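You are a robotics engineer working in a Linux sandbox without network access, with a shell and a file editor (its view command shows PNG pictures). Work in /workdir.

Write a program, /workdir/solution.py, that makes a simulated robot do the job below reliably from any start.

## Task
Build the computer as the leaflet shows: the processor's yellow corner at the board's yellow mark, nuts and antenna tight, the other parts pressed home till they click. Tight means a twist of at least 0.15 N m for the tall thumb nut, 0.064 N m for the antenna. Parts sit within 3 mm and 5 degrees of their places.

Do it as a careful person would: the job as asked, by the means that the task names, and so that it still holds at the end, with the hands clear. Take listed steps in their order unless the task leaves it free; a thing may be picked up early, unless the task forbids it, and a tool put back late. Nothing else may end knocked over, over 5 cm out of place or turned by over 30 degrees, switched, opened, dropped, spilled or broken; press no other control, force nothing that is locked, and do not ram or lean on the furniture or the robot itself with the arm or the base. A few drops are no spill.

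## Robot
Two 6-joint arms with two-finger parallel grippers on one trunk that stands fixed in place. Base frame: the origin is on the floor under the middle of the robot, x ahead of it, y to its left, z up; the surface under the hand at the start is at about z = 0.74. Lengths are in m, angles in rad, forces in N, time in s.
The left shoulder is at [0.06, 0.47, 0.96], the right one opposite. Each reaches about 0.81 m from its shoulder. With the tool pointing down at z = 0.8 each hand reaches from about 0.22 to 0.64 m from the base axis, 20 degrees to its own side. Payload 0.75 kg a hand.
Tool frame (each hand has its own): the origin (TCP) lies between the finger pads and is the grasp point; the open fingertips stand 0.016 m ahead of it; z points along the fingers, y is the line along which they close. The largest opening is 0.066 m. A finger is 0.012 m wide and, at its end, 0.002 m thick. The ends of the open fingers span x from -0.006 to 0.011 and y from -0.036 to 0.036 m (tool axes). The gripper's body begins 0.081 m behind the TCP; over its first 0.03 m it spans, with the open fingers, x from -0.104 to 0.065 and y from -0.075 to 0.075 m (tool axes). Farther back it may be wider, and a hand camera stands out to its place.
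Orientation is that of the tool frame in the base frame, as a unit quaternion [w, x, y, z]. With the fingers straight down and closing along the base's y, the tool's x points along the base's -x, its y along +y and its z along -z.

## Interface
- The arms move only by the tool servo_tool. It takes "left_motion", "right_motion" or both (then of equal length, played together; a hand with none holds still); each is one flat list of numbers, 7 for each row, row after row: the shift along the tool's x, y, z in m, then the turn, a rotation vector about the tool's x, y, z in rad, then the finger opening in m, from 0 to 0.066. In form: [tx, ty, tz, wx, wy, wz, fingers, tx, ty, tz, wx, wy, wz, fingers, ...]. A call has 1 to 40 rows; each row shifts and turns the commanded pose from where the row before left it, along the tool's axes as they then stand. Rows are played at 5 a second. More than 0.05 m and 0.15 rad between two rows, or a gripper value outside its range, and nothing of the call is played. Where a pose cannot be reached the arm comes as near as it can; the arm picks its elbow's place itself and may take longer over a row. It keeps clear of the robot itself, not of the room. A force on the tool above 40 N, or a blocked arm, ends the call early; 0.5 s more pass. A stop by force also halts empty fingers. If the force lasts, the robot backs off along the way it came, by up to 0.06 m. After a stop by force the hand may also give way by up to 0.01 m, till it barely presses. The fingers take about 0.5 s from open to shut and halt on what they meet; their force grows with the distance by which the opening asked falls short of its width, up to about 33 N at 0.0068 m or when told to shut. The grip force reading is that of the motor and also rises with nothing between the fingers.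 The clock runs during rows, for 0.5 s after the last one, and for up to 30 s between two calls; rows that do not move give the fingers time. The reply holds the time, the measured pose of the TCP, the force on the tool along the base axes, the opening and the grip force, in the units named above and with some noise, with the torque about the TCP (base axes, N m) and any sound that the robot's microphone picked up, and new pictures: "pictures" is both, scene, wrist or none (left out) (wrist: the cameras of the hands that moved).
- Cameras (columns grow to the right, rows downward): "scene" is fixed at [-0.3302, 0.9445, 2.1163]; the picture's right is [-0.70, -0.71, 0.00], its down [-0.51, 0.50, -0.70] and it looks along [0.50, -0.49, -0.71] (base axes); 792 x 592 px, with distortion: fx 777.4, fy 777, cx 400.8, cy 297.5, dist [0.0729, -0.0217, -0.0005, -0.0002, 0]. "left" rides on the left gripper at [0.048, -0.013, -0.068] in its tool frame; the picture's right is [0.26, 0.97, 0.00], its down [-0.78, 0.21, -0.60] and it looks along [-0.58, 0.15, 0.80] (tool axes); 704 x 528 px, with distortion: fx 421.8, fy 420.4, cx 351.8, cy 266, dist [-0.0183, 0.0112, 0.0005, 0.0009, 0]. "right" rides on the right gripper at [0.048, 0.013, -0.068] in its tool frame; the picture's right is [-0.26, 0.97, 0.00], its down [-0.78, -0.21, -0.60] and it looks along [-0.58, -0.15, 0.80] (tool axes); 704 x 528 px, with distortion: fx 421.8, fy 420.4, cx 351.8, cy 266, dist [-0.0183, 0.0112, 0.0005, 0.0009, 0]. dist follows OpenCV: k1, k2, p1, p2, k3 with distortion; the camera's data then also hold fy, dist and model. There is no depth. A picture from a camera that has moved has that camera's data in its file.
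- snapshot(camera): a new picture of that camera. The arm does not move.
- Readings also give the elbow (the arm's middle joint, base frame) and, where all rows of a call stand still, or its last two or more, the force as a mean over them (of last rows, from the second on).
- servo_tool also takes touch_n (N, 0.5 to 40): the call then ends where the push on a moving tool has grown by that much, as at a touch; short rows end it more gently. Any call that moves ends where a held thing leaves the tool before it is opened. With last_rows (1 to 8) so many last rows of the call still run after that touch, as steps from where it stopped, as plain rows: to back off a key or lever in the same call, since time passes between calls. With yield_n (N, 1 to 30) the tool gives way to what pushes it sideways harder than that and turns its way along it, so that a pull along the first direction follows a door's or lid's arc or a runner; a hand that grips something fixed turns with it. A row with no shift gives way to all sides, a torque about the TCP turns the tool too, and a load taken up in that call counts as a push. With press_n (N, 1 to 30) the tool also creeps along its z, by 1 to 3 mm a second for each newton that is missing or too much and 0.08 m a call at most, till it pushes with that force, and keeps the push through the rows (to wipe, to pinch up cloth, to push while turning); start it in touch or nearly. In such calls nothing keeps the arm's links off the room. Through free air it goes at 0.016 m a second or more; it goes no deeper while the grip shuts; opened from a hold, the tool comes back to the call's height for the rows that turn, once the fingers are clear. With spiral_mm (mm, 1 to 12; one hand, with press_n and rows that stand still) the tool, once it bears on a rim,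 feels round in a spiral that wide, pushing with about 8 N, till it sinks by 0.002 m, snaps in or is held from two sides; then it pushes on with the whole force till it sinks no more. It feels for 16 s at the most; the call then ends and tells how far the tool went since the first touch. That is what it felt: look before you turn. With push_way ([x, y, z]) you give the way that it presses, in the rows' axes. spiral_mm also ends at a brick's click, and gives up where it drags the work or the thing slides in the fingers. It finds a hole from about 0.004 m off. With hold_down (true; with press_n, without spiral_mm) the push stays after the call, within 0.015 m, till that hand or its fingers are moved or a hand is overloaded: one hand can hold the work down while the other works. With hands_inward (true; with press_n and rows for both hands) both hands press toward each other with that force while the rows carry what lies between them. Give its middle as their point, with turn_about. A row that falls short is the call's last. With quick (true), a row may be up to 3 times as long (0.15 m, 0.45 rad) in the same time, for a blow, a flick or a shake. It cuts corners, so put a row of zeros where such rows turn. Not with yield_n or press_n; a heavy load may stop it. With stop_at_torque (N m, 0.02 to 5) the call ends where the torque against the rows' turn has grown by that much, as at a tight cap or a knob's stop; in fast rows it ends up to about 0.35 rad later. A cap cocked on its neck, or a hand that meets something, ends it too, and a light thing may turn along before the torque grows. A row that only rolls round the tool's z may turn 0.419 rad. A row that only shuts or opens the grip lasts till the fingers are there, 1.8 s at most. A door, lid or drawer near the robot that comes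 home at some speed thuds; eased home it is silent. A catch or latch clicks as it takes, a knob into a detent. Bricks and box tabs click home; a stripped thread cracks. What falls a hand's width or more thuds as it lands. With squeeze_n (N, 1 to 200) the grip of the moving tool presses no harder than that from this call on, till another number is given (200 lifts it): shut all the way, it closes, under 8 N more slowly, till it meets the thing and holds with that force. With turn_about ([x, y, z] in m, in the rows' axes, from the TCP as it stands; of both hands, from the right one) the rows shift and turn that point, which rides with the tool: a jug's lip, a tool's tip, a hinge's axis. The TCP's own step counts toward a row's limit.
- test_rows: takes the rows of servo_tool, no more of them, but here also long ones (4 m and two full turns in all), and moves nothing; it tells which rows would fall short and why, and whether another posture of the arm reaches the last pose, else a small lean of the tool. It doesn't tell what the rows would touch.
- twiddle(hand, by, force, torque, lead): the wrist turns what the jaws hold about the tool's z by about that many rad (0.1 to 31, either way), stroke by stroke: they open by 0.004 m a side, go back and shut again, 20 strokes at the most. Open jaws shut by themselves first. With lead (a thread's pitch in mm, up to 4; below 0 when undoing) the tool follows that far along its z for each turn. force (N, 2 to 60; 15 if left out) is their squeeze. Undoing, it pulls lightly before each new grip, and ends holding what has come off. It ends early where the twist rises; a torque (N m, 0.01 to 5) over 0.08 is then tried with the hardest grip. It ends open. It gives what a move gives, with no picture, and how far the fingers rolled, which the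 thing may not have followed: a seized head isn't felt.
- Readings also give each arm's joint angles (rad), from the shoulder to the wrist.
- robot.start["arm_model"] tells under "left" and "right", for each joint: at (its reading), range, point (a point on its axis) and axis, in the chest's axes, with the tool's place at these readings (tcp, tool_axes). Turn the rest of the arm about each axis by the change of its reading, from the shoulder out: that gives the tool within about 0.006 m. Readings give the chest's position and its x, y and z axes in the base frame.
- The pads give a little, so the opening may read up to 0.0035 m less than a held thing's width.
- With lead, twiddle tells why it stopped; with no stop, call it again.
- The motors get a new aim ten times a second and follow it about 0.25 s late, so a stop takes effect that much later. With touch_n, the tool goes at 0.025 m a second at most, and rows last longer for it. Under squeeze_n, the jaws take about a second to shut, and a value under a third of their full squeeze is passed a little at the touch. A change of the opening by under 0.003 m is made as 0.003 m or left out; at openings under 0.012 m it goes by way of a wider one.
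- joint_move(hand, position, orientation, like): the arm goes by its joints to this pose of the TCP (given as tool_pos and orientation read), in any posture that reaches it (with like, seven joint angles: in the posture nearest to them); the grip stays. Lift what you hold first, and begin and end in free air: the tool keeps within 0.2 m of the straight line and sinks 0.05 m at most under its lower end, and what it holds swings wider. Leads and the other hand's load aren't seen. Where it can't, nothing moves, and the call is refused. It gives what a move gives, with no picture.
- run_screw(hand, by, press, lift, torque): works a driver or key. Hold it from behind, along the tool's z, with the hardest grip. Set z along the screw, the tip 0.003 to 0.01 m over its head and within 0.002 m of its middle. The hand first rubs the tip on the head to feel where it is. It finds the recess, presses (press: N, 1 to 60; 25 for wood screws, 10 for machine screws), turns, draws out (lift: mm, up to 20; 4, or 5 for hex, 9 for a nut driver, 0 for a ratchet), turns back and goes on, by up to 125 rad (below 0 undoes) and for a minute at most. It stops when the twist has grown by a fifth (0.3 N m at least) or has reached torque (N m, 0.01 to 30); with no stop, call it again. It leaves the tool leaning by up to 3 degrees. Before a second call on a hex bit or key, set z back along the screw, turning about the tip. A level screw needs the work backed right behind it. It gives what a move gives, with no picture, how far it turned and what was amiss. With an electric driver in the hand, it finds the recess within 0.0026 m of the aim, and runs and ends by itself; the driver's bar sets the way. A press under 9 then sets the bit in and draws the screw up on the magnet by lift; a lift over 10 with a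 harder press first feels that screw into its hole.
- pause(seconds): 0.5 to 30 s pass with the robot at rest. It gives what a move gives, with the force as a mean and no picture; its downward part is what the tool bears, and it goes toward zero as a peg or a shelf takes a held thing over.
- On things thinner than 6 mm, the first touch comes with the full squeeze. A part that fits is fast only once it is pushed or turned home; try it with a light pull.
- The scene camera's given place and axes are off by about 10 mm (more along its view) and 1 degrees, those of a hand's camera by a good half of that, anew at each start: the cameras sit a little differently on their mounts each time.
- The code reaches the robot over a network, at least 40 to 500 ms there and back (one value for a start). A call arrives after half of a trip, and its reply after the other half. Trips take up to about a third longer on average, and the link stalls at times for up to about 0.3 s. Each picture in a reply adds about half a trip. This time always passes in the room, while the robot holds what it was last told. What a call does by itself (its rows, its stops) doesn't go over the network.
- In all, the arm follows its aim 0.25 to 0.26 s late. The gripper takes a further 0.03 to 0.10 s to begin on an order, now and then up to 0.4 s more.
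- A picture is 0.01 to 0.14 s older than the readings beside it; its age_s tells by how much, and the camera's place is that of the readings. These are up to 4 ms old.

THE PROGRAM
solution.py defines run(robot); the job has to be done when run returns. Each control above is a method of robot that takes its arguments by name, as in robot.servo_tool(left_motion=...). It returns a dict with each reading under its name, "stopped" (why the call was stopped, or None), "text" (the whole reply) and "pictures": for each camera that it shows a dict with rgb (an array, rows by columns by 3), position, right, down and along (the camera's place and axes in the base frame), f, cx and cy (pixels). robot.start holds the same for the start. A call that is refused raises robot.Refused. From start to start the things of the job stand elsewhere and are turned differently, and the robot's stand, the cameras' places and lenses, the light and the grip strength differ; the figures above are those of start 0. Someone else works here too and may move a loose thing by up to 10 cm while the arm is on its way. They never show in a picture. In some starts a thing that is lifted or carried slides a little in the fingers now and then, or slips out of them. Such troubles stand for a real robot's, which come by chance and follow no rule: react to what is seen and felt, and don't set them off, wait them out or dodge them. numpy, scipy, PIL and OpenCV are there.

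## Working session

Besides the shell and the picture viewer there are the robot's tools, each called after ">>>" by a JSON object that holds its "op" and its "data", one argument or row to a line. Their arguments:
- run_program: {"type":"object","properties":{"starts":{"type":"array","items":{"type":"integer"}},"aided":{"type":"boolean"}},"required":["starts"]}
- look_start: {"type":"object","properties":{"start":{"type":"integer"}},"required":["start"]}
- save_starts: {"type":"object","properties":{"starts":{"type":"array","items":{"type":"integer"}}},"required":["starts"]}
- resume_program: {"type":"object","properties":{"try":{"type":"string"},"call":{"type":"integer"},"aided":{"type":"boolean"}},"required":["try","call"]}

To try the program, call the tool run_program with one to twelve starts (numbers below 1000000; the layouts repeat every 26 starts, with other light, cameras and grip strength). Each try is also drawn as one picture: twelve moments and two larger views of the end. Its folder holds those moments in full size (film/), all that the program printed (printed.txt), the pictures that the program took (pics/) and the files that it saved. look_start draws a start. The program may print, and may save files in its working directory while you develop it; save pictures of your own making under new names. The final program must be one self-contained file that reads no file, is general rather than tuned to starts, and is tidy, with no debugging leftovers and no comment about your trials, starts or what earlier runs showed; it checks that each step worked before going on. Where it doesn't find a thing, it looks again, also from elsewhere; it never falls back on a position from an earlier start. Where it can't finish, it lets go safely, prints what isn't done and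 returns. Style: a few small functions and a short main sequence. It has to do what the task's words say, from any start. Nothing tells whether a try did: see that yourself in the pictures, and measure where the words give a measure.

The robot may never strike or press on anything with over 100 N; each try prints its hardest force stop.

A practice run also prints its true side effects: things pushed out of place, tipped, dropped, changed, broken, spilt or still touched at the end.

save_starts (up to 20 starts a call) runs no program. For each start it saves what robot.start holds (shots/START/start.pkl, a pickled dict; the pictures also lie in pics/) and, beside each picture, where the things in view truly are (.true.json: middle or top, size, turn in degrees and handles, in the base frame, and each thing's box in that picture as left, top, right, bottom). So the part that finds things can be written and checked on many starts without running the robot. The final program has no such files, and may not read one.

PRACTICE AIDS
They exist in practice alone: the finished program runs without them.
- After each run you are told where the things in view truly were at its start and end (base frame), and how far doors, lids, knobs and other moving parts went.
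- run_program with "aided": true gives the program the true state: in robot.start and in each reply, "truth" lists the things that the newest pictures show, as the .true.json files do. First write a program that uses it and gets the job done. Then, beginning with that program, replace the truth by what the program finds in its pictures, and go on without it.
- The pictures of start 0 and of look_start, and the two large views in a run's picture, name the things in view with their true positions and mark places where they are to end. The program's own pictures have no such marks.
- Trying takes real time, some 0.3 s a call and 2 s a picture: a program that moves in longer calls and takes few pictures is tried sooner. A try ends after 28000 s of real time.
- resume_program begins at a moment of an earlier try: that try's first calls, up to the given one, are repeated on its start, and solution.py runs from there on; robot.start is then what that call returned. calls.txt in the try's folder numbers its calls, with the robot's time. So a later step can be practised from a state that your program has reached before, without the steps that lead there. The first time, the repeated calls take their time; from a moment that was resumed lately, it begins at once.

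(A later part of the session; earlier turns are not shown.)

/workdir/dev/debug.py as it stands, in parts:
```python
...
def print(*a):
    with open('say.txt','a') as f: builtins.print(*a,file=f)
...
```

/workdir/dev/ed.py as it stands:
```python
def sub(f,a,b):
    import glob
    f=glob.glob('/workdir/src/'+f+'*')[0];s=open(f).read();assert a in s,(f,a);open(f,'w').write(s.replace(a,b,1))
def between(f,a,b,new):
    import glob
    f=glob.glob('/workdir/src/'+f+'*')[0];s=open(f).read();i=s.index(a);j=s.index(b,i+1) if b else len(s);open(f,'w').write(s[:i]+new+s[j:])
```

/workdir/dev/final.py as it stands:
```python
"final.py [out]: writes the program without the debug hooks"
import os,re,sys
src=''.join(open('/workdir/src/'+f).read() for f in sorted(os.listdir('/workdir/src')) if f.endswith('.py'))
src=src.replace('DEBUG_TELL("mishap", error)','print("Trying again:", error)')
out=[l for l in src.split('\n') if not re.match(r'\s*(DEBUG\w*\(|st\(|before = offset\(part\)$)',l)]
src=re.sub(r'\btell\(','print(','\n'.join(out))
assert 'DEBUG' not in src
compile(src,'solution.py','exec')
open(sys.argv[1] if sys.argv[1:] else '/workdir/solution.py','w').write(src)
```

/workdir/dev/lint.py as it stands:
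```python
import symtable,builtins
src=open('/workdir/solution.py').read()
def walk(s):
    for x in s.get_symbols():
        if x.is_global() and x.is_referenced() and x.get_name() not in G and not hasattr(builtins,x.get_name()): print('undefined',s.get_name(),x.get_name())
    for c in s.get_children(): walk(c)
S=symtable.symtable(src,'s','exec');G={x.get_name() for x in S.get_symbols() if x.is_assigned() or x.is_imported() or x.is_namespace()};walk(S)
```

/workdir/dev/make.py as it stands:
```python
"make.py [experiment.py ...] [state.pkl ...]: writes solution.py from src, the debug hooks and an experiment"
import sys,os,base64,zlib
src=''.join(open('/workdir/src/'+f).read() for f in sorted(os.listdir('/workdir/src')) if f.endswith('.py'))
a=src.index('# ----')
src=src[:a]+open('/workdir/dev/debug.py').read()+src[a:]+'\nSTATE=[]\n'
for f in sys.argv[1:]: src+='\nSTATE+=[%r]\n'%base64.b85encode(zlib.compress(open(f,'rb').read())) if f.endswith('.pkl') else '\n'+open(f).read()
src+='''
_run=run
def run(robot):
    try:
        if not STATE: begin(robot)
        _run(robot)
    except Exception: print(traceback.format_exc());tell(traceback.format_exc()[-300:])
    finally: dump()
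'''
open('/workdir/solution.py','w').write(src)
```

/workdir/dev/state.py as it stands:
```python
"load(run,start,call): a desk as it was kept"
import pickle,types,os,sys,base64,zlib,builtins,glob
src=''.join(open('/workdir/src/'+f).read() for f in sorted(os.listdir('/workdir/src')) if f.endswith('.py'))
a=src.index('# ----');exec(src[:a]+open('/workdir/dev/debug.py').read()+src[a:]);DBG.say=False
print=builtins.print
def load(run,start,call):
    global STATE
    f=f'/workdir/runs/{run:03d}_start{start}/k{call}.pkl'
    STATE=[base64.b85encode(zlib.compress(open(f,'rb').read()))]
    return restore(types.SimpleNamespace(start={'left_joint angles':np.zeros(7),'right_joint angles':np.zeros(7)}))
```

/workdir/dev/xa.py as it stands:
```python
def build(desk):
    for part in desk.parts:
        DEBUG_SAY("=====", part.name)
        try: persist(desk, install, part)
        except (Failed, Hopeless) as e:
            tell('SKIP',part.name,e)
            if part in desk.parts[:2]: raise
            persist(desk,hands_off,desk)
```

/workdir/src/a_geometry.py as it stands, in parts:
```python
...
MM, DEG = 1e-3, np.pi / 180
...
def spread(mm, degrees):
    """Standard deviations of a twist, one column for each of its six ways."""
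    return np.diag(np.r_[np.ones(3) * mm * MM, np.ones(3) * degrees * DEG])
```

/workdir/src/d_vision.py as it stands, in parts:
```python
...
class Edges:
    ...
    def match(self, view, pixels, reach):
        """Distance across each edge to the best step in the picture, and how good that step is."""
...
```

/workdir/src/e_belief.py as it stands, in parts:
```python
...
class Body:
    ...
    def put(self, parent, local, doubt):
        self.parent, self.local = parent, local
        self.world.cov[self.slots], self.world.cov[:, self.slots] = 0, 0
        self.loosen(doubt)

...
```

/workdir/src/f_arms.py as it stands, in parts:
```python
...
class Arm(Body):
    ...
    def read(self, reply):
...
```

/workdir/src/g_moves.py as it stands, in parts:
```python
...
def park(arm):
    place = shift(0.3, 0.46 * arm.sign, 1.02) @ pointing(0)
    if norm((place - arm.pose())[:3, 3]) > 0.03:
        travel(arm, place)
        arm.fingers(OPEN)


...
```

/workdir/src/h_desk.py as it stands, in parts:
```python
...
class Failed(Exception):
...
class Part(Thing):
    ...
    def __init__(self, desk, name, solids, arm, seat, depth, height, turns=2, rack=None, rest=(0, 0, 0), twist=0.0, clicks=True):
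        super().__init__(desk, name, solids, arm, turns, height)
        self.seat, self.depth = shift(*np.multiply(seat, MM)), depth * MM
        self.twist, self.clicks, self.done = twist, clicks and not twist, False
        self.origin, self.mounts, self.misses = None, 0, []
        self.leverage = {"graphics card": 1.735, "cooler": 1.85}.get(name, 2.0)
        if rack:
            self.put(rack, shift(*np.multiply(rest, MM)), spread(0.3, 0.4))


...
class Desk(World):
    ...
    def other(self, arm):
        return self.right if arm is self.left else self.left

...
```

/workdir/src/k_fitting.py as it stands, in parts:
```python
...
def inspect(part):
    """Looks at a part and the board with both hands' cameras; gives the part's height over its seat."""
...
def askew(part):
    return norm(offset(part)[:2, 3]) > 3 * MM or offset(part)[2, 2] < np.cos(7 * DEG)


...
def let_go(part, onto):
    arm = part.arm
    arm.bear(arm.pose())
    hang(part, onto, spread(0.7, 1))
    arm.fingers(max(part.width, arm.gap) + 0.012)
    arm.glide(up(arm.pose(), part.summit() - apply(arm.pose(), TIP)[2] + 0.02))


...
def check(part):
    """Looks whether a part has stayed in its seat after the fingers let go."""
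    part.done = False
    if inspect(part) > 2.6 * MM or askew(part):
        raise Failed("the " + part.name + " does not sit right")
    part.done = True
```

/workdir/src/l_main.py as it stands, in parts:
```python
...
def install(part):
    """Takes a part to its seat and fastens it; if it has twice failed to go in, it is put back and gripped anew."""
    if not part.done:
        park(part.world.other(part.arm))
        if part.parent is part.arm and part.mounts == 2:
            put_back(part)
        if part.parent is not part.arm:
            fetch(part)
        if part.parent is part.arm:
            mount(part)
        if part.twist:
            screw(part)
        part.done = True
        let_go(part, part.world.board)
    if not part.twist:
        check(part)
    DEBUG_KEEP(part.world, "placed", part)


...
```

```bash
cd /workdir && cp solution.py dev/final_072.py && cmp solution.py runs/072_start1020/solution.py && echo same; ls runs/072_start1020; ls runs/072_start1020/pics | tail -70 | grep png | tr '\n' ' '; echo; for s in 1020 1021 1023; do echo "== $s"; grep -v "s servo_tool$" runs/072_start$s/calls.txt | cut -c1-220 | head -30; done; cat dev/replay.py; cat dev/ims.py
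```

```text
same
calls.txt
film
film.png
pics
printed.txt
solution.py
813_left.png 813_right.png 818_left.png 818_right.png 823_left.png 823_right.png 830_left.png 830_right.png 835_right.png 837_right.png 853_left.png 853_right.png 855_left.png 855_right.png 860_left.png 860_right.png 866_left.png 866_right.png 923_right.png 925_right.png 941_right.png 943_right.png 945_right.png 963_left.png 963_right.png 965_left.png 965_right.png 970_left.png 970_right.png 976_left.png 976_right.png 984_left.png 984_right.png 994_right.png 996_right.png 
== 1020
708 1326.1 s joint_move
== 1021
955 1768.1 s joint_move
== 1023
"R=Replay(run,start,k); R.to(call) feeds the logged readings; R.views(call) gives that call's pictures"
exec(open('/workdir/dev/state.py').read())
import json
class Replay:
    def __init__(s,run,start,k):
        s.desk=load(run,start,k);s.d=f'/workdir/runs/{run:03d}_start{start}';s.log=pickle.load(open(s.d+'/log.pkl','rb'))['log'];s.n=k;s.files={}
        for side in ('left','right'):
            ls=[l for l in s.log if l['args'].get('pictures')=='wrist' and side+'_motion' in l['args']]
            fs=sorted(glob.glob(f'{s.d}/pics/*_{side}.png'),key=lambda f:int(f.split('/')[-1].split('_')[0]))[-len(ls):] if ls else []
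            for l,f in zip(ls,fs): s.files[l['n'],side]=f
    def to(s,n):
        for l in s.log:
            if s.n<l['n']<=n:
                for a in s.desk.arms: a.read(l['r'])
        s.n=DBG.calls=n
    def shots(s,a=0,b=9999): return sorted(k for k in s.files if a<=k[0]<=b)
    def view(s,n,side):
        s.to(n);f=s.files[n,side];p=json.load(open(f[:-3]+'json'));p['rgb']=cv2.imread(f)[...,::-1]
        return s.desk.view(getattr(s.desk,side).camera,{'pictures':{side:p}})
os.makedirs('/tmp/rp',exist_ok=True);os.chdir('/tmp/rp')
"ims.py run n1 n2 ... : tiles the last fit overlay of each call"
import sys,glob,cv2,numpy as np
d=glob.glob('/workdir/runs/%03d_start%s'%(int(sys.argv[1].split(':')[0]),(sys.argv[1]+':*').split(':')[1]))[0];ims=[]
for a in sys.argv[2:]:
    n,*w=a.split(':');f=sorted(glob.glob(f'{d}/f{int(n):04d}_*{w[0] if w else ""}*.jpg'));ims.append(cv2.imread(f[-1]))
c=min(len(ims),2 if len(ims)==4 else 3);H=max(i.shape[0] for i in ims);W=max(i.shape[1] for i in ims);S=np.zeros((H*((len(ims)+c-1)//c),W*c,3),np.uint8)
for k,i in enumerate(ims): S[k//c*H:k//c*H+i.shape[0],k%c*W:k%c*W+i.shape[1]]=i
cv2.imwrite('/workdir/dev/s.png',S if c<3 else cv2.resize(S,None,fx=.66,fy=.66,interpolation=cv2.INTER_AREA))
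```

```bash
cd /workdir && python3 - <<'E'
import cv2,numpy as np
d='runs/072_start1020/pics/'
ims=[cv2.imread(d+n+'.png') for n in ('976_left','976_right','984_left','984_right')]
S=np.vstack([np.hstack(ims[:2]),np.hstack(ims[2:])]);cv2.imwrite('dev/s.png',cv2.resize(S,None,fx=.98,fy=.98))
E
sed -n 960,1012p runs/072_start1020/calls.txt | tr '\n' ';' | sed 's/servo_tool//g'
```

```text
960 1779.5 s ;961 1781.2 s ;962 1782.4 s ;963 1783.6 s ;964 1784.8 s ;965 1786.8 s ;966 1788.0 s ;967 1789.2 s ;968 1790.4 s ;969 1791.5 s ;970 1792.7 s ;971 1793.9 s ;972 1795.8 s ;973 1797.0 s ;974 1799.0 s ;975 1800.3 s ;976 1801.7 s ;977 1803.1 s ;978 1804.1 s ;979 1805.7 s ;980 1807.3 s ;981 1808.6 s ;982 1810.4 s ;983 1811.8 s ;984 1813.0 s ;985 1813.8 s ;986 1815.2 s ;987 1816.6 s ;988 1818.6 s ;989 1819.7 s ;990 1820.5 s ;991 1822.6 s ;992 1823.4 s ;993 1825.1 s ;994 1827.1 s ;995 1828.3 s ;996 1829.5 s ;997 1830.8 s ;998 1831.9 s ;999 1833.1 s ;1000 1834.3 s ;1001 1835.7 s ;1002 1836.8 s ;1003 1838.9 s ;1004 1840.2 s ;1005 1841.6 s ;1006 1843.0 s ;1007 1844.6 s ;1008 1846.2 s ;1009 1847.6 s ;1010 1849.4 s ;1011 1850.8 s ;1012 1852.0 s ;
```

View /workdir/dev/s.png

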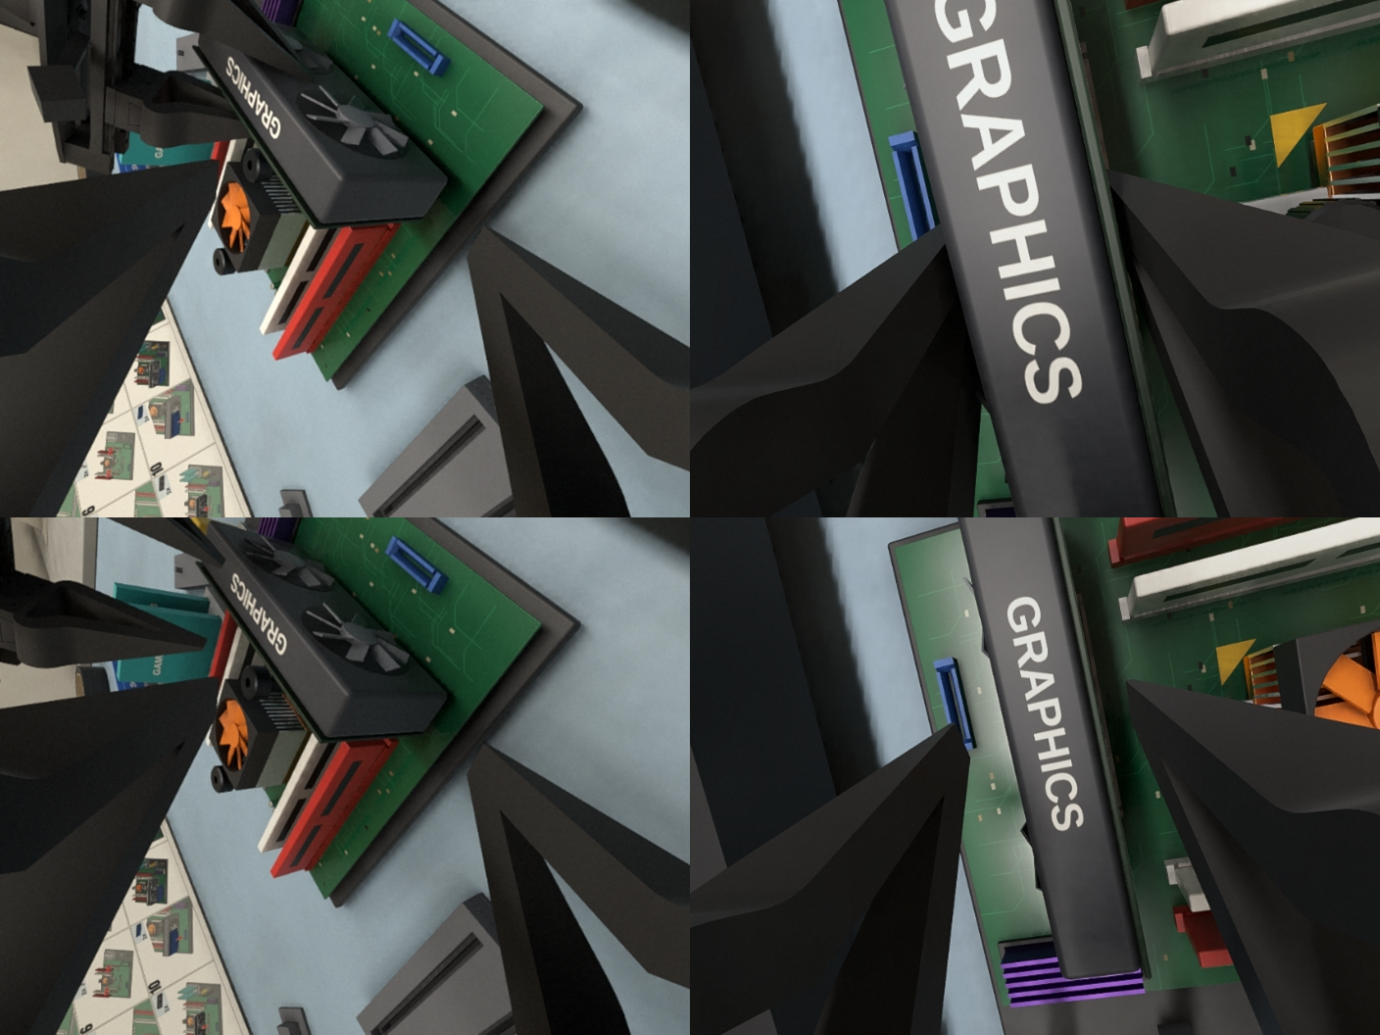

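```bash
cd /workdir && python3 dev/make.py dev/xa.py && cat > dev/checks.py <<'E'
"offsets that check() saw, by part"
import glob,re,sys,numpy as np,collections
np.set_printoptions(precision=1,suppress=True,linewidth=200)
R=collections.defaultdict(list)
for f in sorted(glob.glob('/workdir/runs/0[5-9]*_start*/say.txt')):
    if int(f.split('/')[3][:3])<int(sys.argv[1]): continue
    last=None
    for l in open(f):
        if l.startswith('  > '): last=l
        m=re.match(r'== kept \d+ placed (.*) t ',l) or re.match(r'\d+ mishap the (.*) does not sit',l)
        if m and m[1] not in('thumb nut','antenna'):
            a,b=[np.array(x.split(),float) for x in re.findall(r'\[([^\]]*)\]',last)[:2]]
            R[m[1]].append((f.split('/')[3],last.split()[1],a,b))
for n,r in R.items():
    b=np.array([x[3] for x in r]);print('%-20s'%n,len(b),'z',np.percentile(b[:,2],[0,50,90,99,100]),'xy',np.percentile(np.hypot(b[:,0],b[:,1]),[50,90,99,100]),'tilt',np.percentile(np.hypot(b[:,3],b[:,4]),[50,99,100]))
    for x in r:
        if x[3][2]>2 or np.hypot(*x[3][:2])>2.2: print('     ',*x)
E
python3 dev/checks.py 58
```

```text
processor            72 z [-0.2  0.4  0.7  0.9  0.9] xy [0.8 1.1 1.3 1.4] tilt [0.6 1.7 1.8]
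cooler               71 z [-0.8  0.   0.2  0.3  0.3] xy [1.  1.5 1.8 1.9] tilt [0.4 1.3 1.3]
fan                  71 z [-0.8 -0.2  0.1  0.3  0.4] xy [0.9 1.3 1.5 1.6] tilt [0.2 0.7 0.7]
white memory stick   128 z [-1.  -0.4  0.1  0.7  0.9] xy [0.4 0.6 0.8 0.9] tilt [0.6 1.8 1.9]
red memory stick     128 z [-1.3 -0.5  0.   0.4  0.5] xy [0.5 0.9 1.6 1.7] tilt [0.6 2.  2.5]
drive                127 z [-0.1  0.3  0.6  1.   1. ] xy [0.3 0.5 0.7 0.9] tilt [0.2 0.4 0.4]
flash stick          63 z [-0.9  0.5  0.7  1.3  1.4] xy [0.2 0.5 0.9 0.9] tilt [0.3 1.7 2.3]
heat sink            64 z [-0.1  0.9  1.1  1.2  1.3] xy [0.2 0.6 0.8 0.9] tilt [0.5 2.7 3. ]
graphics card        62 z [-1.5 -0.5  0.2  0.4  0.4] xy [1.1 1.6 2.5 3. ] tilt [0.4 0.9 1. ]
      058_start223 900 [ 1.9 -3.5 -2.4 -0.7 -0.4  0.5] [ 1.2 -2.7 -1.3 -0.1 -0.4  0.6]
      060_start295 977 [ 0.7 -1.3 -0.  -1.  -0.9  0.4] [ 1.4 -1.7 -0.4 -0.2 -0.2 -0.4]
      060_start310 1042 [ 0.8 -2.2 -0.2 -1.2 -0.6  0.8] [ 0.4 -2.2 -0.7 -0.2 -0.3 -0.1]
sound card           59 z [-1.   0.   0.9  1.3  1.4] xy [0.4 0.7 0.9 0.9] tilt [0.9 1.7 1.8]
```

>>> {"op": "run_program", "data": {
  "starts": [1020,1021,1023,1016],
  "aided": true
}}

```text
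start 1020: the program ran to its end; ended at 1816 s after 958 calls; force stops 0; side effects: none; picture: runs/073_start1020/film.png
truly, at the start (base frame, m): processor middle [0.645, 0.212, 0.759], turned -108.0 degrees; cooler middle [0.605, 0.324, 0.754], turned -96.0 degrees; tall thumb nut middle [0.641, 0.413, 0.76], turned -113.0 degrees; tall thumb nut middle [0.49, 0.41, 0.76], turned -116.0 degrees; cooler fan middle [0.594, 0.478, 0.748], turned -100.0 degrees; red memory stick middle [0.422, 0.313, 0.763], turned -85.0 degrees; white memory stick middle [0.419, 0.351, 0.763], turned -85.0 degrees; white memory stick middle [0.426, 0.276, 0.763], turned -85.0 degrees; red memory stick middle [0.429, 0.238, 0.763], turned -85.0 degrees; graphics card middle [0.67, -0.311, 0.782], turned -94.0 degrees; sound card middle [0.621, -0.308, 0.773], turned -94.0 degrees; teal drive middle [0.515, -0.223, 0.794], turned -72.0 degrees; teal drive middle [0.53, -0.269, 0.794], turned -72.0 degrees; purple heat sink middle [0.476, -0.349, 0.748], turned -92.0 degrees; yellow flash stick middle [0.38, -0.195, 0.77], turned -58.0 degrees; antenna middle [0.412, -0.246, 0.801], turned -58.0 degrees
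truly, at the end (base frame, m): cooler middle [0.39, 0.046, 0.783], turned -90.0 degrees; tall thumb nut middle [0.345, 0.045, 0.793], turned -158.0 degrees; tall thumb nut middle [0.437, 0.045, 0.793], turned 93.0 degrees; cooler fan middle [0.39, 0.046, 0.805], turned -89.0 degrees; red memory stick middle [0.389, 0.126, 0.778], turned -90.0 degrees; white memory stick middle [0.389, 0.103, 0.778], turned -89.0 degrees; white memory stick middle [0.389, -0.013, 0.778], turned 91.0 degrees; red memory stick middle [0.389, -0.036, 0.779], turned 91.0 degrees; graphics card middle [0.288, 0.064, 0.798], turned -90.0 degrees; sound card middle [0.24, 0.079, 0.788], turned -89.0 degrees; teal drive middle [0.411, -0.091, 0.801], turned -90.0 degrees; teal drive middle [0.411, -0.122, 0.801], turned -90.0 degrees; purple heat sink middle [0.269, -0.052, 0.768], turned -90.0 degrees; yellow flash stick middle [0.311, -0.11, 0.777], turned -90.0 degrees; antenna middle [0.251, -0.111, 0.808], turned -100.0 degrees; memory holder middle [0.418, 0.298, 0.75], turned -85.0 degrees
The computer is built.
calls 958 pictures 229 clock 1815.7 cpu 107

start 1021: the program ran to its end; ended at 1806 s after 968 calls; force stops 0; side effects: none; picture: runs/073_start1021/film.png
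truly, at the start (base frame, m): processor middle [0.682, 0.282, 0.759], turned -72.0 degrees; cooler middle [0.711, 0.371, 0.754], turned -98.0 degrees; tall thumb nut middle [0.496, 0.416, 0.76], turned -90.0 degrees; tall thumb nut middle [0.435, 0.479, 0.76], turned -81.0 degrees; cooler fan middle [0.728, 0.488, 0.748], turned -65.0 degrees; red memory stick middle [0.506, 0.32, 0.763], turned -90.0 degrees; white memory stick middle [0.506, 0.358, 0.763], turned -90.0 degrees; white memory stick middle [0.506, 0.282, 0.763], turned -90.0 degrees; red memory stick middle [0.506, 0.244, 0.763], turned -90.0 degrees; graphics card middle [0.672, -0.265, 0.782], turned -63.0 degrees; sound card middle [0.628, -0.288, 0.773], turned -63.0 degrees; teal drive middle [0.496, -0.171, 0.794], turned -97.0 degrees; teal drive middle [0.491, -0.219, 0.794], turned -97.0 degrees; purple heat sink middle [0.479, -0.323, 0.748], turned -97.0 degrees; yellow flash stick middle [0.405, -0.225, 0.77], turned -101.0 degrees; antenna middle [0.394, -0.284, 0.801], turned -101.0 degrees
truly, at the end (base frame, m): cooler middle [0.443, 0.092, 0.783], turned -90.0 degrees; tall thumb nut middle [0.49, 0.092, 0.793], turned -46.0 degrees; tall thumb nut middle [0.398, 0.091, 0.793], turned -155.0 degrees; cooler fan middle [0.443, 0.092, 0.805], turned -180.0 degrees; red memory stick middle [0.441, 0.173, 0.778], turned -90.0 degrees; white memory stick middle [0.441, 0.15, 0.779], turned -90.0 degrees; white memory stick middle [0.442, 0.034, 0.778], turned -89.0 degrees; red memory stick middle [0.442, 0.011, 0.778], turned -89.0 degrees; graphics card middle [0.341, 0.111, 0.798], turned -89.0 degrees; sound card middle [0.293, 0.127, 0.788], turned -89.0 degrees; teal drive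 middle [0.464, -0.075, 0.801], turned -90.0 degrees; teal drive middle [0.464, -0.044, 0.801], turned -90.0 degrees; purple heat sink middle [0.322, -0.005, 0.768], turned -90.0 degrees; yellow flash stick middle [0.364, -0.064, 0.777], turned -90.0 degrees; antenna middle [0.304, -0.064, 0.808], turned -73.0 degrees; antenna holder middle [0.398, -0.258, 0.751], turned -101.0 degrees
The computer is built.
calls 968 pictures 219 clock 1806.3 cpu 116

start 1023: the program ran to its end; ended at 2099 s after 997 calls; force stops 0; side effects: none; picture: runs/073_start1023/film.png
truly, at the start (base frame, m): processor middle [0.729, 0.291, 0.759], turned -88.0 degrees; cooler middle [0.789, 0.381, 0.754], turned -78.0 degrees; tall thumb nut middle [0.46, 0.424, 0.76], turned -92.0 degrees; cooler fan middle [0.679, 0.48, 0.748], turned -78.0 degrees; red memory stick middle [0.563, 0.346, 0.763], turned -91.0 degrees; white memory stick middle [0.564, 0.384, 0.763], turned -91.0 degrees; white memory stick middle [0.563, 0.308, 0.763], turned -91.0 degrees; red memory stick middle [0.563, 0.27, 0.763], turned -91.0 degrees; graphics card middle [0.698, -0.264, 0.782], turned -84.0 degrees; sound card middle [0.648, -0.269, 0.773], turned -84.0 degrees; teal drive middle [0.551, -0.158, 0.794], turned -96.0 degrees; teal drive middle [0.546, -0.206, 0.794], turned -96.0 degrees; purple heat sink middle [0.558, -0.299, 0.748], turned -97.0 degrees; yellow flash stick middle [0.351, -0.155, 0.77], turned -73.0 degrees; antenna middle [0.368, -0.213, 0.801], turned -73.0 degrees; antenna holder middle [0.36, -0.184, 0.751], turned -73.0 degrees
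truly, at the end (base frame, m): cooler middle [0.45, 0.095, 0.783], turned -89.0 degrees; tall thumb nut middle [0.497, 0.095, 0.793], turned -34.0 degrees; tall thumb nut middle [0.405, 0.095, 0.793], turned -160.0 degrees; cooler fan middle [0.45, 0.095, 0.805], turned 180.0 degrees; red memory stick middle [0.448, 0.176, 0.778], turned -90.0 degrees; white memory stick middle [0.448, 0.153, 0.778], turned -89.0 degrees; white memory stick middle [0.449, 0.037, 0.778], turned -90.0 degrees; red memory stick middle [0.449, 0.014, 0.778], turned -89.0 degrees; graphics card middle [0.348, 0.114, 0.798], turned -89.0 degrees; sound card middle [0.3, 0.129, 0.788], turned -89.0 degrees; teal drive middle [0.472, -0.072, 0.801], turned -90.0 degrees; teal drive middle [0.472, -0.041, 0.801], turned -90.0 degrees; purple heat sink middle [0.329, -0.002, 0.768], turned -90.0 degrees; yellow flash stick middle [0.372, -0.061, 0.777], turned -90.0 degrees; antenna middle [0.312, -0.061, 0.808], turned -73.0 degrees; antenna holder middle [0.359, -0.185, 0.751], turned -74.0 degrees
The computer is built.
calls 997 pictures 225 clock 2099.0 cpu 105

start 1016: the program ran to its end; ended at 1941 s after 1046 calls; force stops 0; side effects: none; picture: runs/073_start1016/film.png
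truly, at the start (base frame, m): processor middle [0.622, 0.287, 0.759], turned -73.0 degrees; cooler middle [0.738, 0.364, 0.754], turned -84.0 degrees; tall thumb nut middle [0.508, 0.501, 0.76], turned -90.0 degrees; tall thumb nut middle [0.632, 0.463, 0.76], turned -102.0 degrees; cooler fan middle [0.745, 0.471, 0.748], turned -59.0 degrees; red memory stick middle [0.463, 0.364, 0.763], turned -80.0 degrees; white memory stick middle [0.456, 0.401, 0.763], turned -80.0 degrees; white memory stick middle [0.47, 0.326, 0.763], turned -80.0 degrees; red memory stick middle [0.477, 0.289, 0.763], turned -80.0 degrees; graphics card middle [0.704, -0.275, 0.782], turned -101.0 degrees; sound card middle [0.655, -0.266, 0.773], turned -101.0 degrees; teal drive middle [0.544, -0.157, 0.794], turned -94.0 degrees; teal drive middle [0.541, -0.205, 0.794], turned -94.0 degrees; purple heat sink middle [0.554, -0.337, 0.748], turned -123.0 degrees; yellow flash stick middle [0.327, -0.081, 0.77], turned -95.0 degrees; antenna middle [0.321, -0.141, 0.801], turned -95.0 degrees
truly, at the end (base frame, m): cooler middle [0.453, 0.104, 0.783], turned -90.0 degrees; tall thumb nut middle [0.499, 0.103, 0.793], turned 122.0 degrees; tall thumb nut middle [0.407, 0.103, 0.793], turned 178.0 degrees; cooler fan middle [0.453, 0.104, 0.805], turned 180.0 degrees; red memory stick middle [0.451, 0.184, 0.778], turned -90.0 degrees; white memory stick middle [0.451, 0.161, 0.778], turned -90.0 degrees; white memory stick middle [0.451, 0.045, 0.778], turned 90.0 degrees; red memory stick middle [0.451, 0.022, 0.778], turned 90.0 degrees; graphics card middle [0.351, 0.123, 0.798], turned -90.0 degrees; sound card middle [0.303, 0.138, 0.788], turned -90.0 degrees; teal drive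 middle [0.473, -0.064, 0.801], turned -90.0 degrees; teal drive middle [0.473, -0.033, 0.801], turned -90.0 degrees; purple heat sink middle [0.331, 0.007, 0.768], turned -90.0 degrees; yellow flash stick middle [0.373, -0.052, 0.777], turned -90.0 degrees; antenna middle [0.313, -0.052, 0.808], turned -86.0 degrees; memory holder middle [0.462, 0.349, 0.75], turned -80.0 degrees
111 mishap I have lost the processor
434 mishap I have lost the fan
The computer is built.
calls 1046 pictures 251 clock 1941.3 cpu 138
```

```bash
cd /workdir && cat > /tmp/e2.py <<'E'
exec(open('/workdir/dev/ed.py').read())
sub('k','''    """Looks whether a part has stayed in its seat after the fingers let go."""
    part.done = False
    if inspect(part) > 2.6 * MM or askew(part):
        raise Failed("the " + part.name + " does not sit right")
    part.done = True
''','''    """Looks whether a part has stayed in its seat. If not, a loose one is put in anew; one that has clicked is only looked at again."""
    part.seated = part.clicks
    if part.clicks:
        part.put(part.world.board, part.seat, spread(0.7, 1))
    if inspect(part) > 2.6 * MM or askew(part):
        raise Failed("the " + part.name + " does not sit right")
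''')
sub('l','''    if not part.done:
        park(part.world.other(part.arm))''','''    if not part.seated:
        park(part.world.other(part.arm))''')
sub('l','''        part.done = True
        let_go(part, part.world.board)
    if not part.twist:
        check(part)
''','''        part.seated = True
        let_go(part, part.world.board)
    if not part.twist:
        check(part)
    part.done = True
''')
sub('h','''        self.twist, self.clicks, self.done = twist, clicks and not twist, False
        self.origin, self.mounts, self.misses = None, 0, []
''','''        self.twist, self.clicks, self.seated, self.done = twist, clicks and not twist, False, False
        self.origin, self.mounts, self.misses = None, 0, []
''')
E
grep -q "part.seated" src/k_fitting.py || python3 /tmp/e2.py; grep -n "\.done\|seated" src/*.py | cut -c1-170
python3 - <<'E'
import glob,re
n=0
for f in sorted(glob.glob('/workdir/runs/0[5-9]*_start*/say.txt')):
    if int(f.split('/')[3][:3])<58: continue
    n+=1;L=open(f).read().split('\n');part='setup'
    for i,l in enumerate(L):
        if '=====' in l: part=l.split('=====')[1]
        if l.startswith('  !') and 'force' in l and 'stopped' in l: print(f.split('/')[3],part,l[:150],'|',L[i+1][:90])
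        if 'does not reach its aim' in l: print(f.split('/')[3],part,l,'|',L[i-1][:120])
print(n)
E
```

```text
src/h_desk.py:60:        self.twist, self.clicks, self.seated, self.done = twist, clicks and not twist, False, False
src/k_fitting.py:200:    part.seated = part.clicks
src/l_main.py:29:    if not part.seated:
src/l_main.py:39:        part.seated = True
src/l_main.py:43:    part.done = True
src/l_main.py:105:    left = [part.name for part in desk.parts if not part.done]
058_start262  graphics card   ! 981 servo_tool {} stopped in row 4 (right hand): the force on the tool passed its limit at 40 N (the readings are from after the stop); the comman | == kept 981 picked graphics card t 1795.9
058_start262  graphics card   ! 983 servo_tool {} stopped in row 11 (right hand): the force on the tool passed its limit at 40 N (the readings are from after the stop); the comma |    . right travel [0.348 0.109 0.85 ] spare 0.0017 4
058_start262  graphics card   ! 990 servo_tool {} stopped in row 3 (right hand): the force on the tool passed its limit at 40 N (the readings are from after the stop); the comman |    . right travel [0.348 0.109 0.85 ] spare 0.0017 5
058_start262  graphics card   ! 992 servo_tool {} stopped in row 10 (right hand): the force on the tool passed its limit at 40 N (the readings are from after the stop); the comma | 992 mishap the right arm does not get through
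058_start262  graphics card   ! 998 servo_tool {} stopped in row 6 (right hand): the force on the tool passed its limit at 40 N (the readings are from after the stop); the comman |    . right travel [ 0.705 -0.311  0.843] spare 0.0057 3
058_start265  drive   ! 676 servo_tool {} stopped in row 6 (right hand): the force on the tool passed its limit at 40 N (the readings are from after the stop); the comman | press 17 # 676 p [ 426.9 -115.3  862.4] lag [0. 0. 0. 0. 0. 0.] F [-0.5 -1.7  0.8] gap 7.0
058_start265  drive   ! 678 servo_tool {} stopped in row 4 (right hand): the force on the tool passed its limit at 40 N (the readings are from after the stop); the comman | press 27 # 678 p [ 427.2 -114.6  861.5] lag [0. 0. 0. 0. 0. 0.] F [-1.1 -1.3  1.2] gap 7.0
058_start265  drive   ! 679 servo_tool {} stopped in row 22 (right hand): the force on the tool passed its limit at 40 N (the readings are from after the stop); the comma | press 32 # 679 p [ 427.4 -115.6  861.3] lag [0. 0. 0. 0. 0. 0.] F [-0.6 -0.5  0.9] gap 7.0
058_start269  cooler   ! 135 servo_tool {} stopped in row 5 (left hand): the force on the tool passed its limit at 40 N (the readings are from after the stop); the command |    . left travel [0.437 0.094 0.838] spare 0.0068 2
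059_start288  heat sink   ! 816 servo_tool {} stopped in row 5 (right hand): the force on the tool passed its limit at 41 N (the readings are from after the stop); the comman | press 32 # 816 p [329.1   3.9 782.2] lag [0. 0. 0. 0. 0. 0.] F [-2.5 -2.7  4. ] gap 21.3
059_start288  heat sink   ! 837 servo_tool {} stopped in row 5 (right hand): the force on the tool passed its limit at 47 N (the readings are from after the stop); the comman | press 27 # 837 p [328.7   4.  782.1] lag [0. 0. 0. 0. 0. 0.] F [-2.7 -4.6  5. ] gap 21.3
059_start298  red memory stick   ! 589 servo_tool {} stopped in row 5 (left hand): the force on the tool passed its limit at 41 N (the readings are from after the stop); the command | press 32 # 589 p [442.8 170.4 806.6] lag [0. 0. 0. 0. 0. 0.] F [-5.9  5.2 -1.2] gap 5.9
059_start309  sound card   ! 1002 servo_tool {} stopped in row 4 (right hand): the force on the tool passed its limit at 40 N (the readings are from after the stop); the comma |    . fit 1006 right card rack 0.84 346 u 3.1 [ 3.9  0.7 -0.1  0.   0.  -8.7]
060_start310  graphics card   ! 992 servo_tool {} stopped in row 14 (right hand): the force on the tool passed its limit at 40 N (the readings are from after the stop); the comma |   ! 993 servo_tool {'press_n': 9, 'spiral_mm': 3, 'push_way': [0.8013140403598179, 0.04784
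060_start316  graphics card   ! 838 servo_tool {} stopped in row 2 (right hand): the force on the tool passed its limit at 45 N (the readings are from after the stop); the comman |    . at grip [-7.3 -4.1 -2.6  0.5 -0.7 -0.1]
061_start324  flash stick   ! 362 servo_tool {} stopped in row 5 (right hand): the force on the tool passed its limit at 40 N (the readings are from after the stop); the comman | SKIP flash stick something has stopped the right hand
061_start324  sound card   ! 461 servo_tool {} stopped in row 2 (right hand): the force on the tool passed its limit at 44 N (the readings are from after the stop); the comman |   ! 465 servo_tool {} stopped in row 3 (right hand): the force on the tool passed its limi
061_start324  sound card   ! 465 servo_tool {} stopped in row 3 (right hand): the force on the tool passed its limit at 47 N (the readings are from after the stop); the comman | SKIP sound card something has stopped the right hand
062_start327  cooler   ! 188 servo_tool {} stopped in row 5 (left hand): the force on the tool passed its limit at 40 N (the readings are from after the stop); the command | 188 mishap something has stopped the left hand
062_start327  cooler   ! 201 servo_tool {} stopped in row 6 (left hand): the force on the tool passed its limit at 40 N (the readings are from after the stop); the command | 201 mishap something has stopped the left hand
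062_start327  cooler   ! 215 servo_tool {} stopped in row 6 (left hand): the force on the tool passed its limit at 40 N (the readings are from after the stop); the command | 215 mishap something has stopped the left hand
062_start327  cooler   ! 250 servo_tool {} stopped in row 3 (left hand): the force on the tool passed its limit at 40 N (the readings are from after the stop); the command |   ! 254 servo_tool {} stopped in row 2 (left hand): the force on the tool passed its limit
062_start327  cooler   ! 254 servo_tool {} stopped in row 2 (left hand): the force on the tool passed its limit at 55 N (the readings are from after the stop); the command |    . at grip [-26.    2.5  -3.6  -0.3  -2.9   3.8]
062_start328  thumb nut   ! 474 servo_tool {} stopped in row 2 (left hand): the force on the tool passed its limit at 40 N (the readings are from after the stop); the command |   ! 478 servo_tool {} stopped in row 3 (left hand): the force on the tool passed its limit
062_start328  thumb nut   ! 478 servo_tool {} stopped in row 3 (left hand): the force on the tool passed its limit at 40 N (the readings are from after the stop); the command |    . at grip [ 10.6  -0.6 -11.1   1.2   1.1   1.7]
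062_start328  thumb nut   ! 497 servo_tool {} stopped in row 3 (left hand): the force on the tool passed its limit at 40 N (the readings are from after the stop); the command |    . at grip [ 6.4 -0.5 -5.9  0.7  0.6  1.7]
062_start330  thumb nut   ! 287 servo_tool {} stopped in row 2 (left hand): the force on the tool passed its limit at 41 N (the readings are from after the stop); the command |    . at grip [ 8.   3.7 -8.8 -0.7  1.1  0.8]
062_start330  thumb nut   ! 301 servo_tool {} stopped in row 4 (left hand): the force on the tool passed its limit at 40 N (the readings are from after the stop); the command | 301 mishap something has stopped the left hand
062_start330  thumb nut   ! 314 servo_tool {} stopped in row 3 (left hand): the force on the tool passed its limit at 48 N (the readings are from after the stop); the command |   ! 318 servo_tool {} stopped in row 2 (left hand): the force on the tool passed its limit
062_start330  thumb nut   ! 318 servo_tool {} stopped in row 2 (left hand): the force on the tool passed its limit at 48 N (the readings are from after the stop); the command |    . at grip [ 17.8   8.8 -11.1  -1.7   1.5   0.5]
062_start330  thumb nut   ! 349 servo_tool {} stopped in row 6 (left hand): the force on the tool passed its limit at 40 N (the readings are from after the stop); the command | 349 mishap something has stopped the left hand
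062_start334  thumb nut   ! 324 servo_tool {} stopped in row 1 (left hand): the force on the tool passed its limit at 64 N (the readings are from after the stop); the command | shut # 324 p [557.8 319.5 762.6] lag [0. 0. 0. 0. 0. 0.] F [-0.7  2.  -0.9] gap 28.1
062_start334  thumb nut   ! 459 servo_tool {} stopped in row 2 (left hand): the force on the tool passed its limit at 42 N (the readings are from after the stop); the command |   ! 462 servo_tool {} stopped in row 3 (left hand): the force on the tool passed its limit
062_start334  thumb nut   ! 462 servo_tool {} stopped in row 3 (left hand): the force on the tool passed its limit at 44 N (the readings are from after the stop); the command |    . at grip [  7.3  -1.8 -11.2  -0.4   1.   -0.6]
062_start334  thumb nut   ! 466 servo_tool {} stopped in row 1 (left hand): the force on the tool passed its limit at 58 N (the readings are from after the stop); the command |    . plan [  4.3  -7.5  39.6  61.8 -35.7 107.1] -90.0 [-0.67  0.68  1.73  0.71  0.84  1.93
062_start334  thumb nut   ! 479 servo_tool {} stopped in row 3 (left hand): the force on the tool passed its limit at 40 N (the readings are from after the stop); the command |   ! 481 servo_tool {} stopped in row 3 (left hand): the force on the tool passed its limit
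062_start334  thumb nut   ! 481 servo_tool {} stopped in row 3 (left hand): the force on the tool passed its limit at 40 N (the readings are from after the stop); the command |   ! 484 servo_tool {} stopped in row 3 (left hand): the force on the tool passed its limit
062_start334  thumb nut   ! 484 servo_tool {} stopped in row 3 (left hand): the force on the tool passed its limit at 40 N (the readings are from after the stop); the command |    . at grip [ 6.7 -2.9 -8.5 -0.1  0.8 -0.4]
062_start334  thumb nut   ! 499 servo_tool {} stopped in row 2 (left hand): the force on the tool passed its limit at 40 N (the readings are from after the stop); the command |    . at grip [ 5.9 -2.6 -6.5 -0.3  0.7 -0.3]
062_start334  thumb nut   ! 505 servo_tool {} stopped in row 1 (left hand): the force on the tool passed its limit at 62 N (the readings are from after the stop); the command |    . plan [  4.1  -7.1  40.3  56.8 -32.8 109.1] -120.0 [-0.7   0.68  1.77  0.84  0.82  1.8
062_start334  thumb nut   ! 517 servo_tool {} stopped in row 2 (left hand): the force on the tool passed its limit at 41 N (the readings are from after the stop); the command |   ! 520 servo_tool {} stopped in row 2 (left hand): the force on the tool passed its limit
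062_start334  thumb nut   ! 520 servo_tool {} stopped in row 2 (left hand): the force on the tool passed its limit at 40 N (the readings are from after the stop); the command |    . at grip [ 8.  -4.1 -6.4  0.   0.7 -0.2]
062_start334  thumb nut   ! 534 servo_tool {} stopped in row 3 (left hand): the force on the tool passed its limit at 40 N (the readings are from after the stop); the command | 534 mishap something has stopped the left hand
063_start327 setup   ! 208 servo_tool {} stopped in row 3 (left hand): the force on the tool passed its limit at 40 N (the readings are from after the stop); the command |    . at grip [-20.5  -7.5 -10.7   1.1  -1.8   0.5]
063_start327 setup   ! 225 servo_tool {} stopped in row 3 (left hand): the force on the tool passed its limit at 40 N (the readings are from after the stop); the command |    . at grip [-20.8  -6.4 -10.9   0.9  -1.7   0.5]
063_start327 setup   ! 242 servo_tool {} stopped in row 3 (left hand): the force on the tool passed its limit at 40 N (the readings are from after the stop); the command |    . at grip [-20.6  -6.5 -10.6   0.9  -1.2   0.2]
065_start334 setup   ! 470 servo_tool {} stopped in row 4 (left hand): the force on the tool passed its limit at 40 N (the readings are from after the stop); the command | 470 mishap something has stopped the left hand
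89
```

```bash
cd /workdir && python3 dev/final.py && python3 dev/lint.py; awk 'length>135' solution.py; python3 dev/make.py dev/xa.py
```

```text
    """Looks whether a part has stayed in its seat. If not, a loose one is put in anew; one that has clicked is only looked at again."""
```

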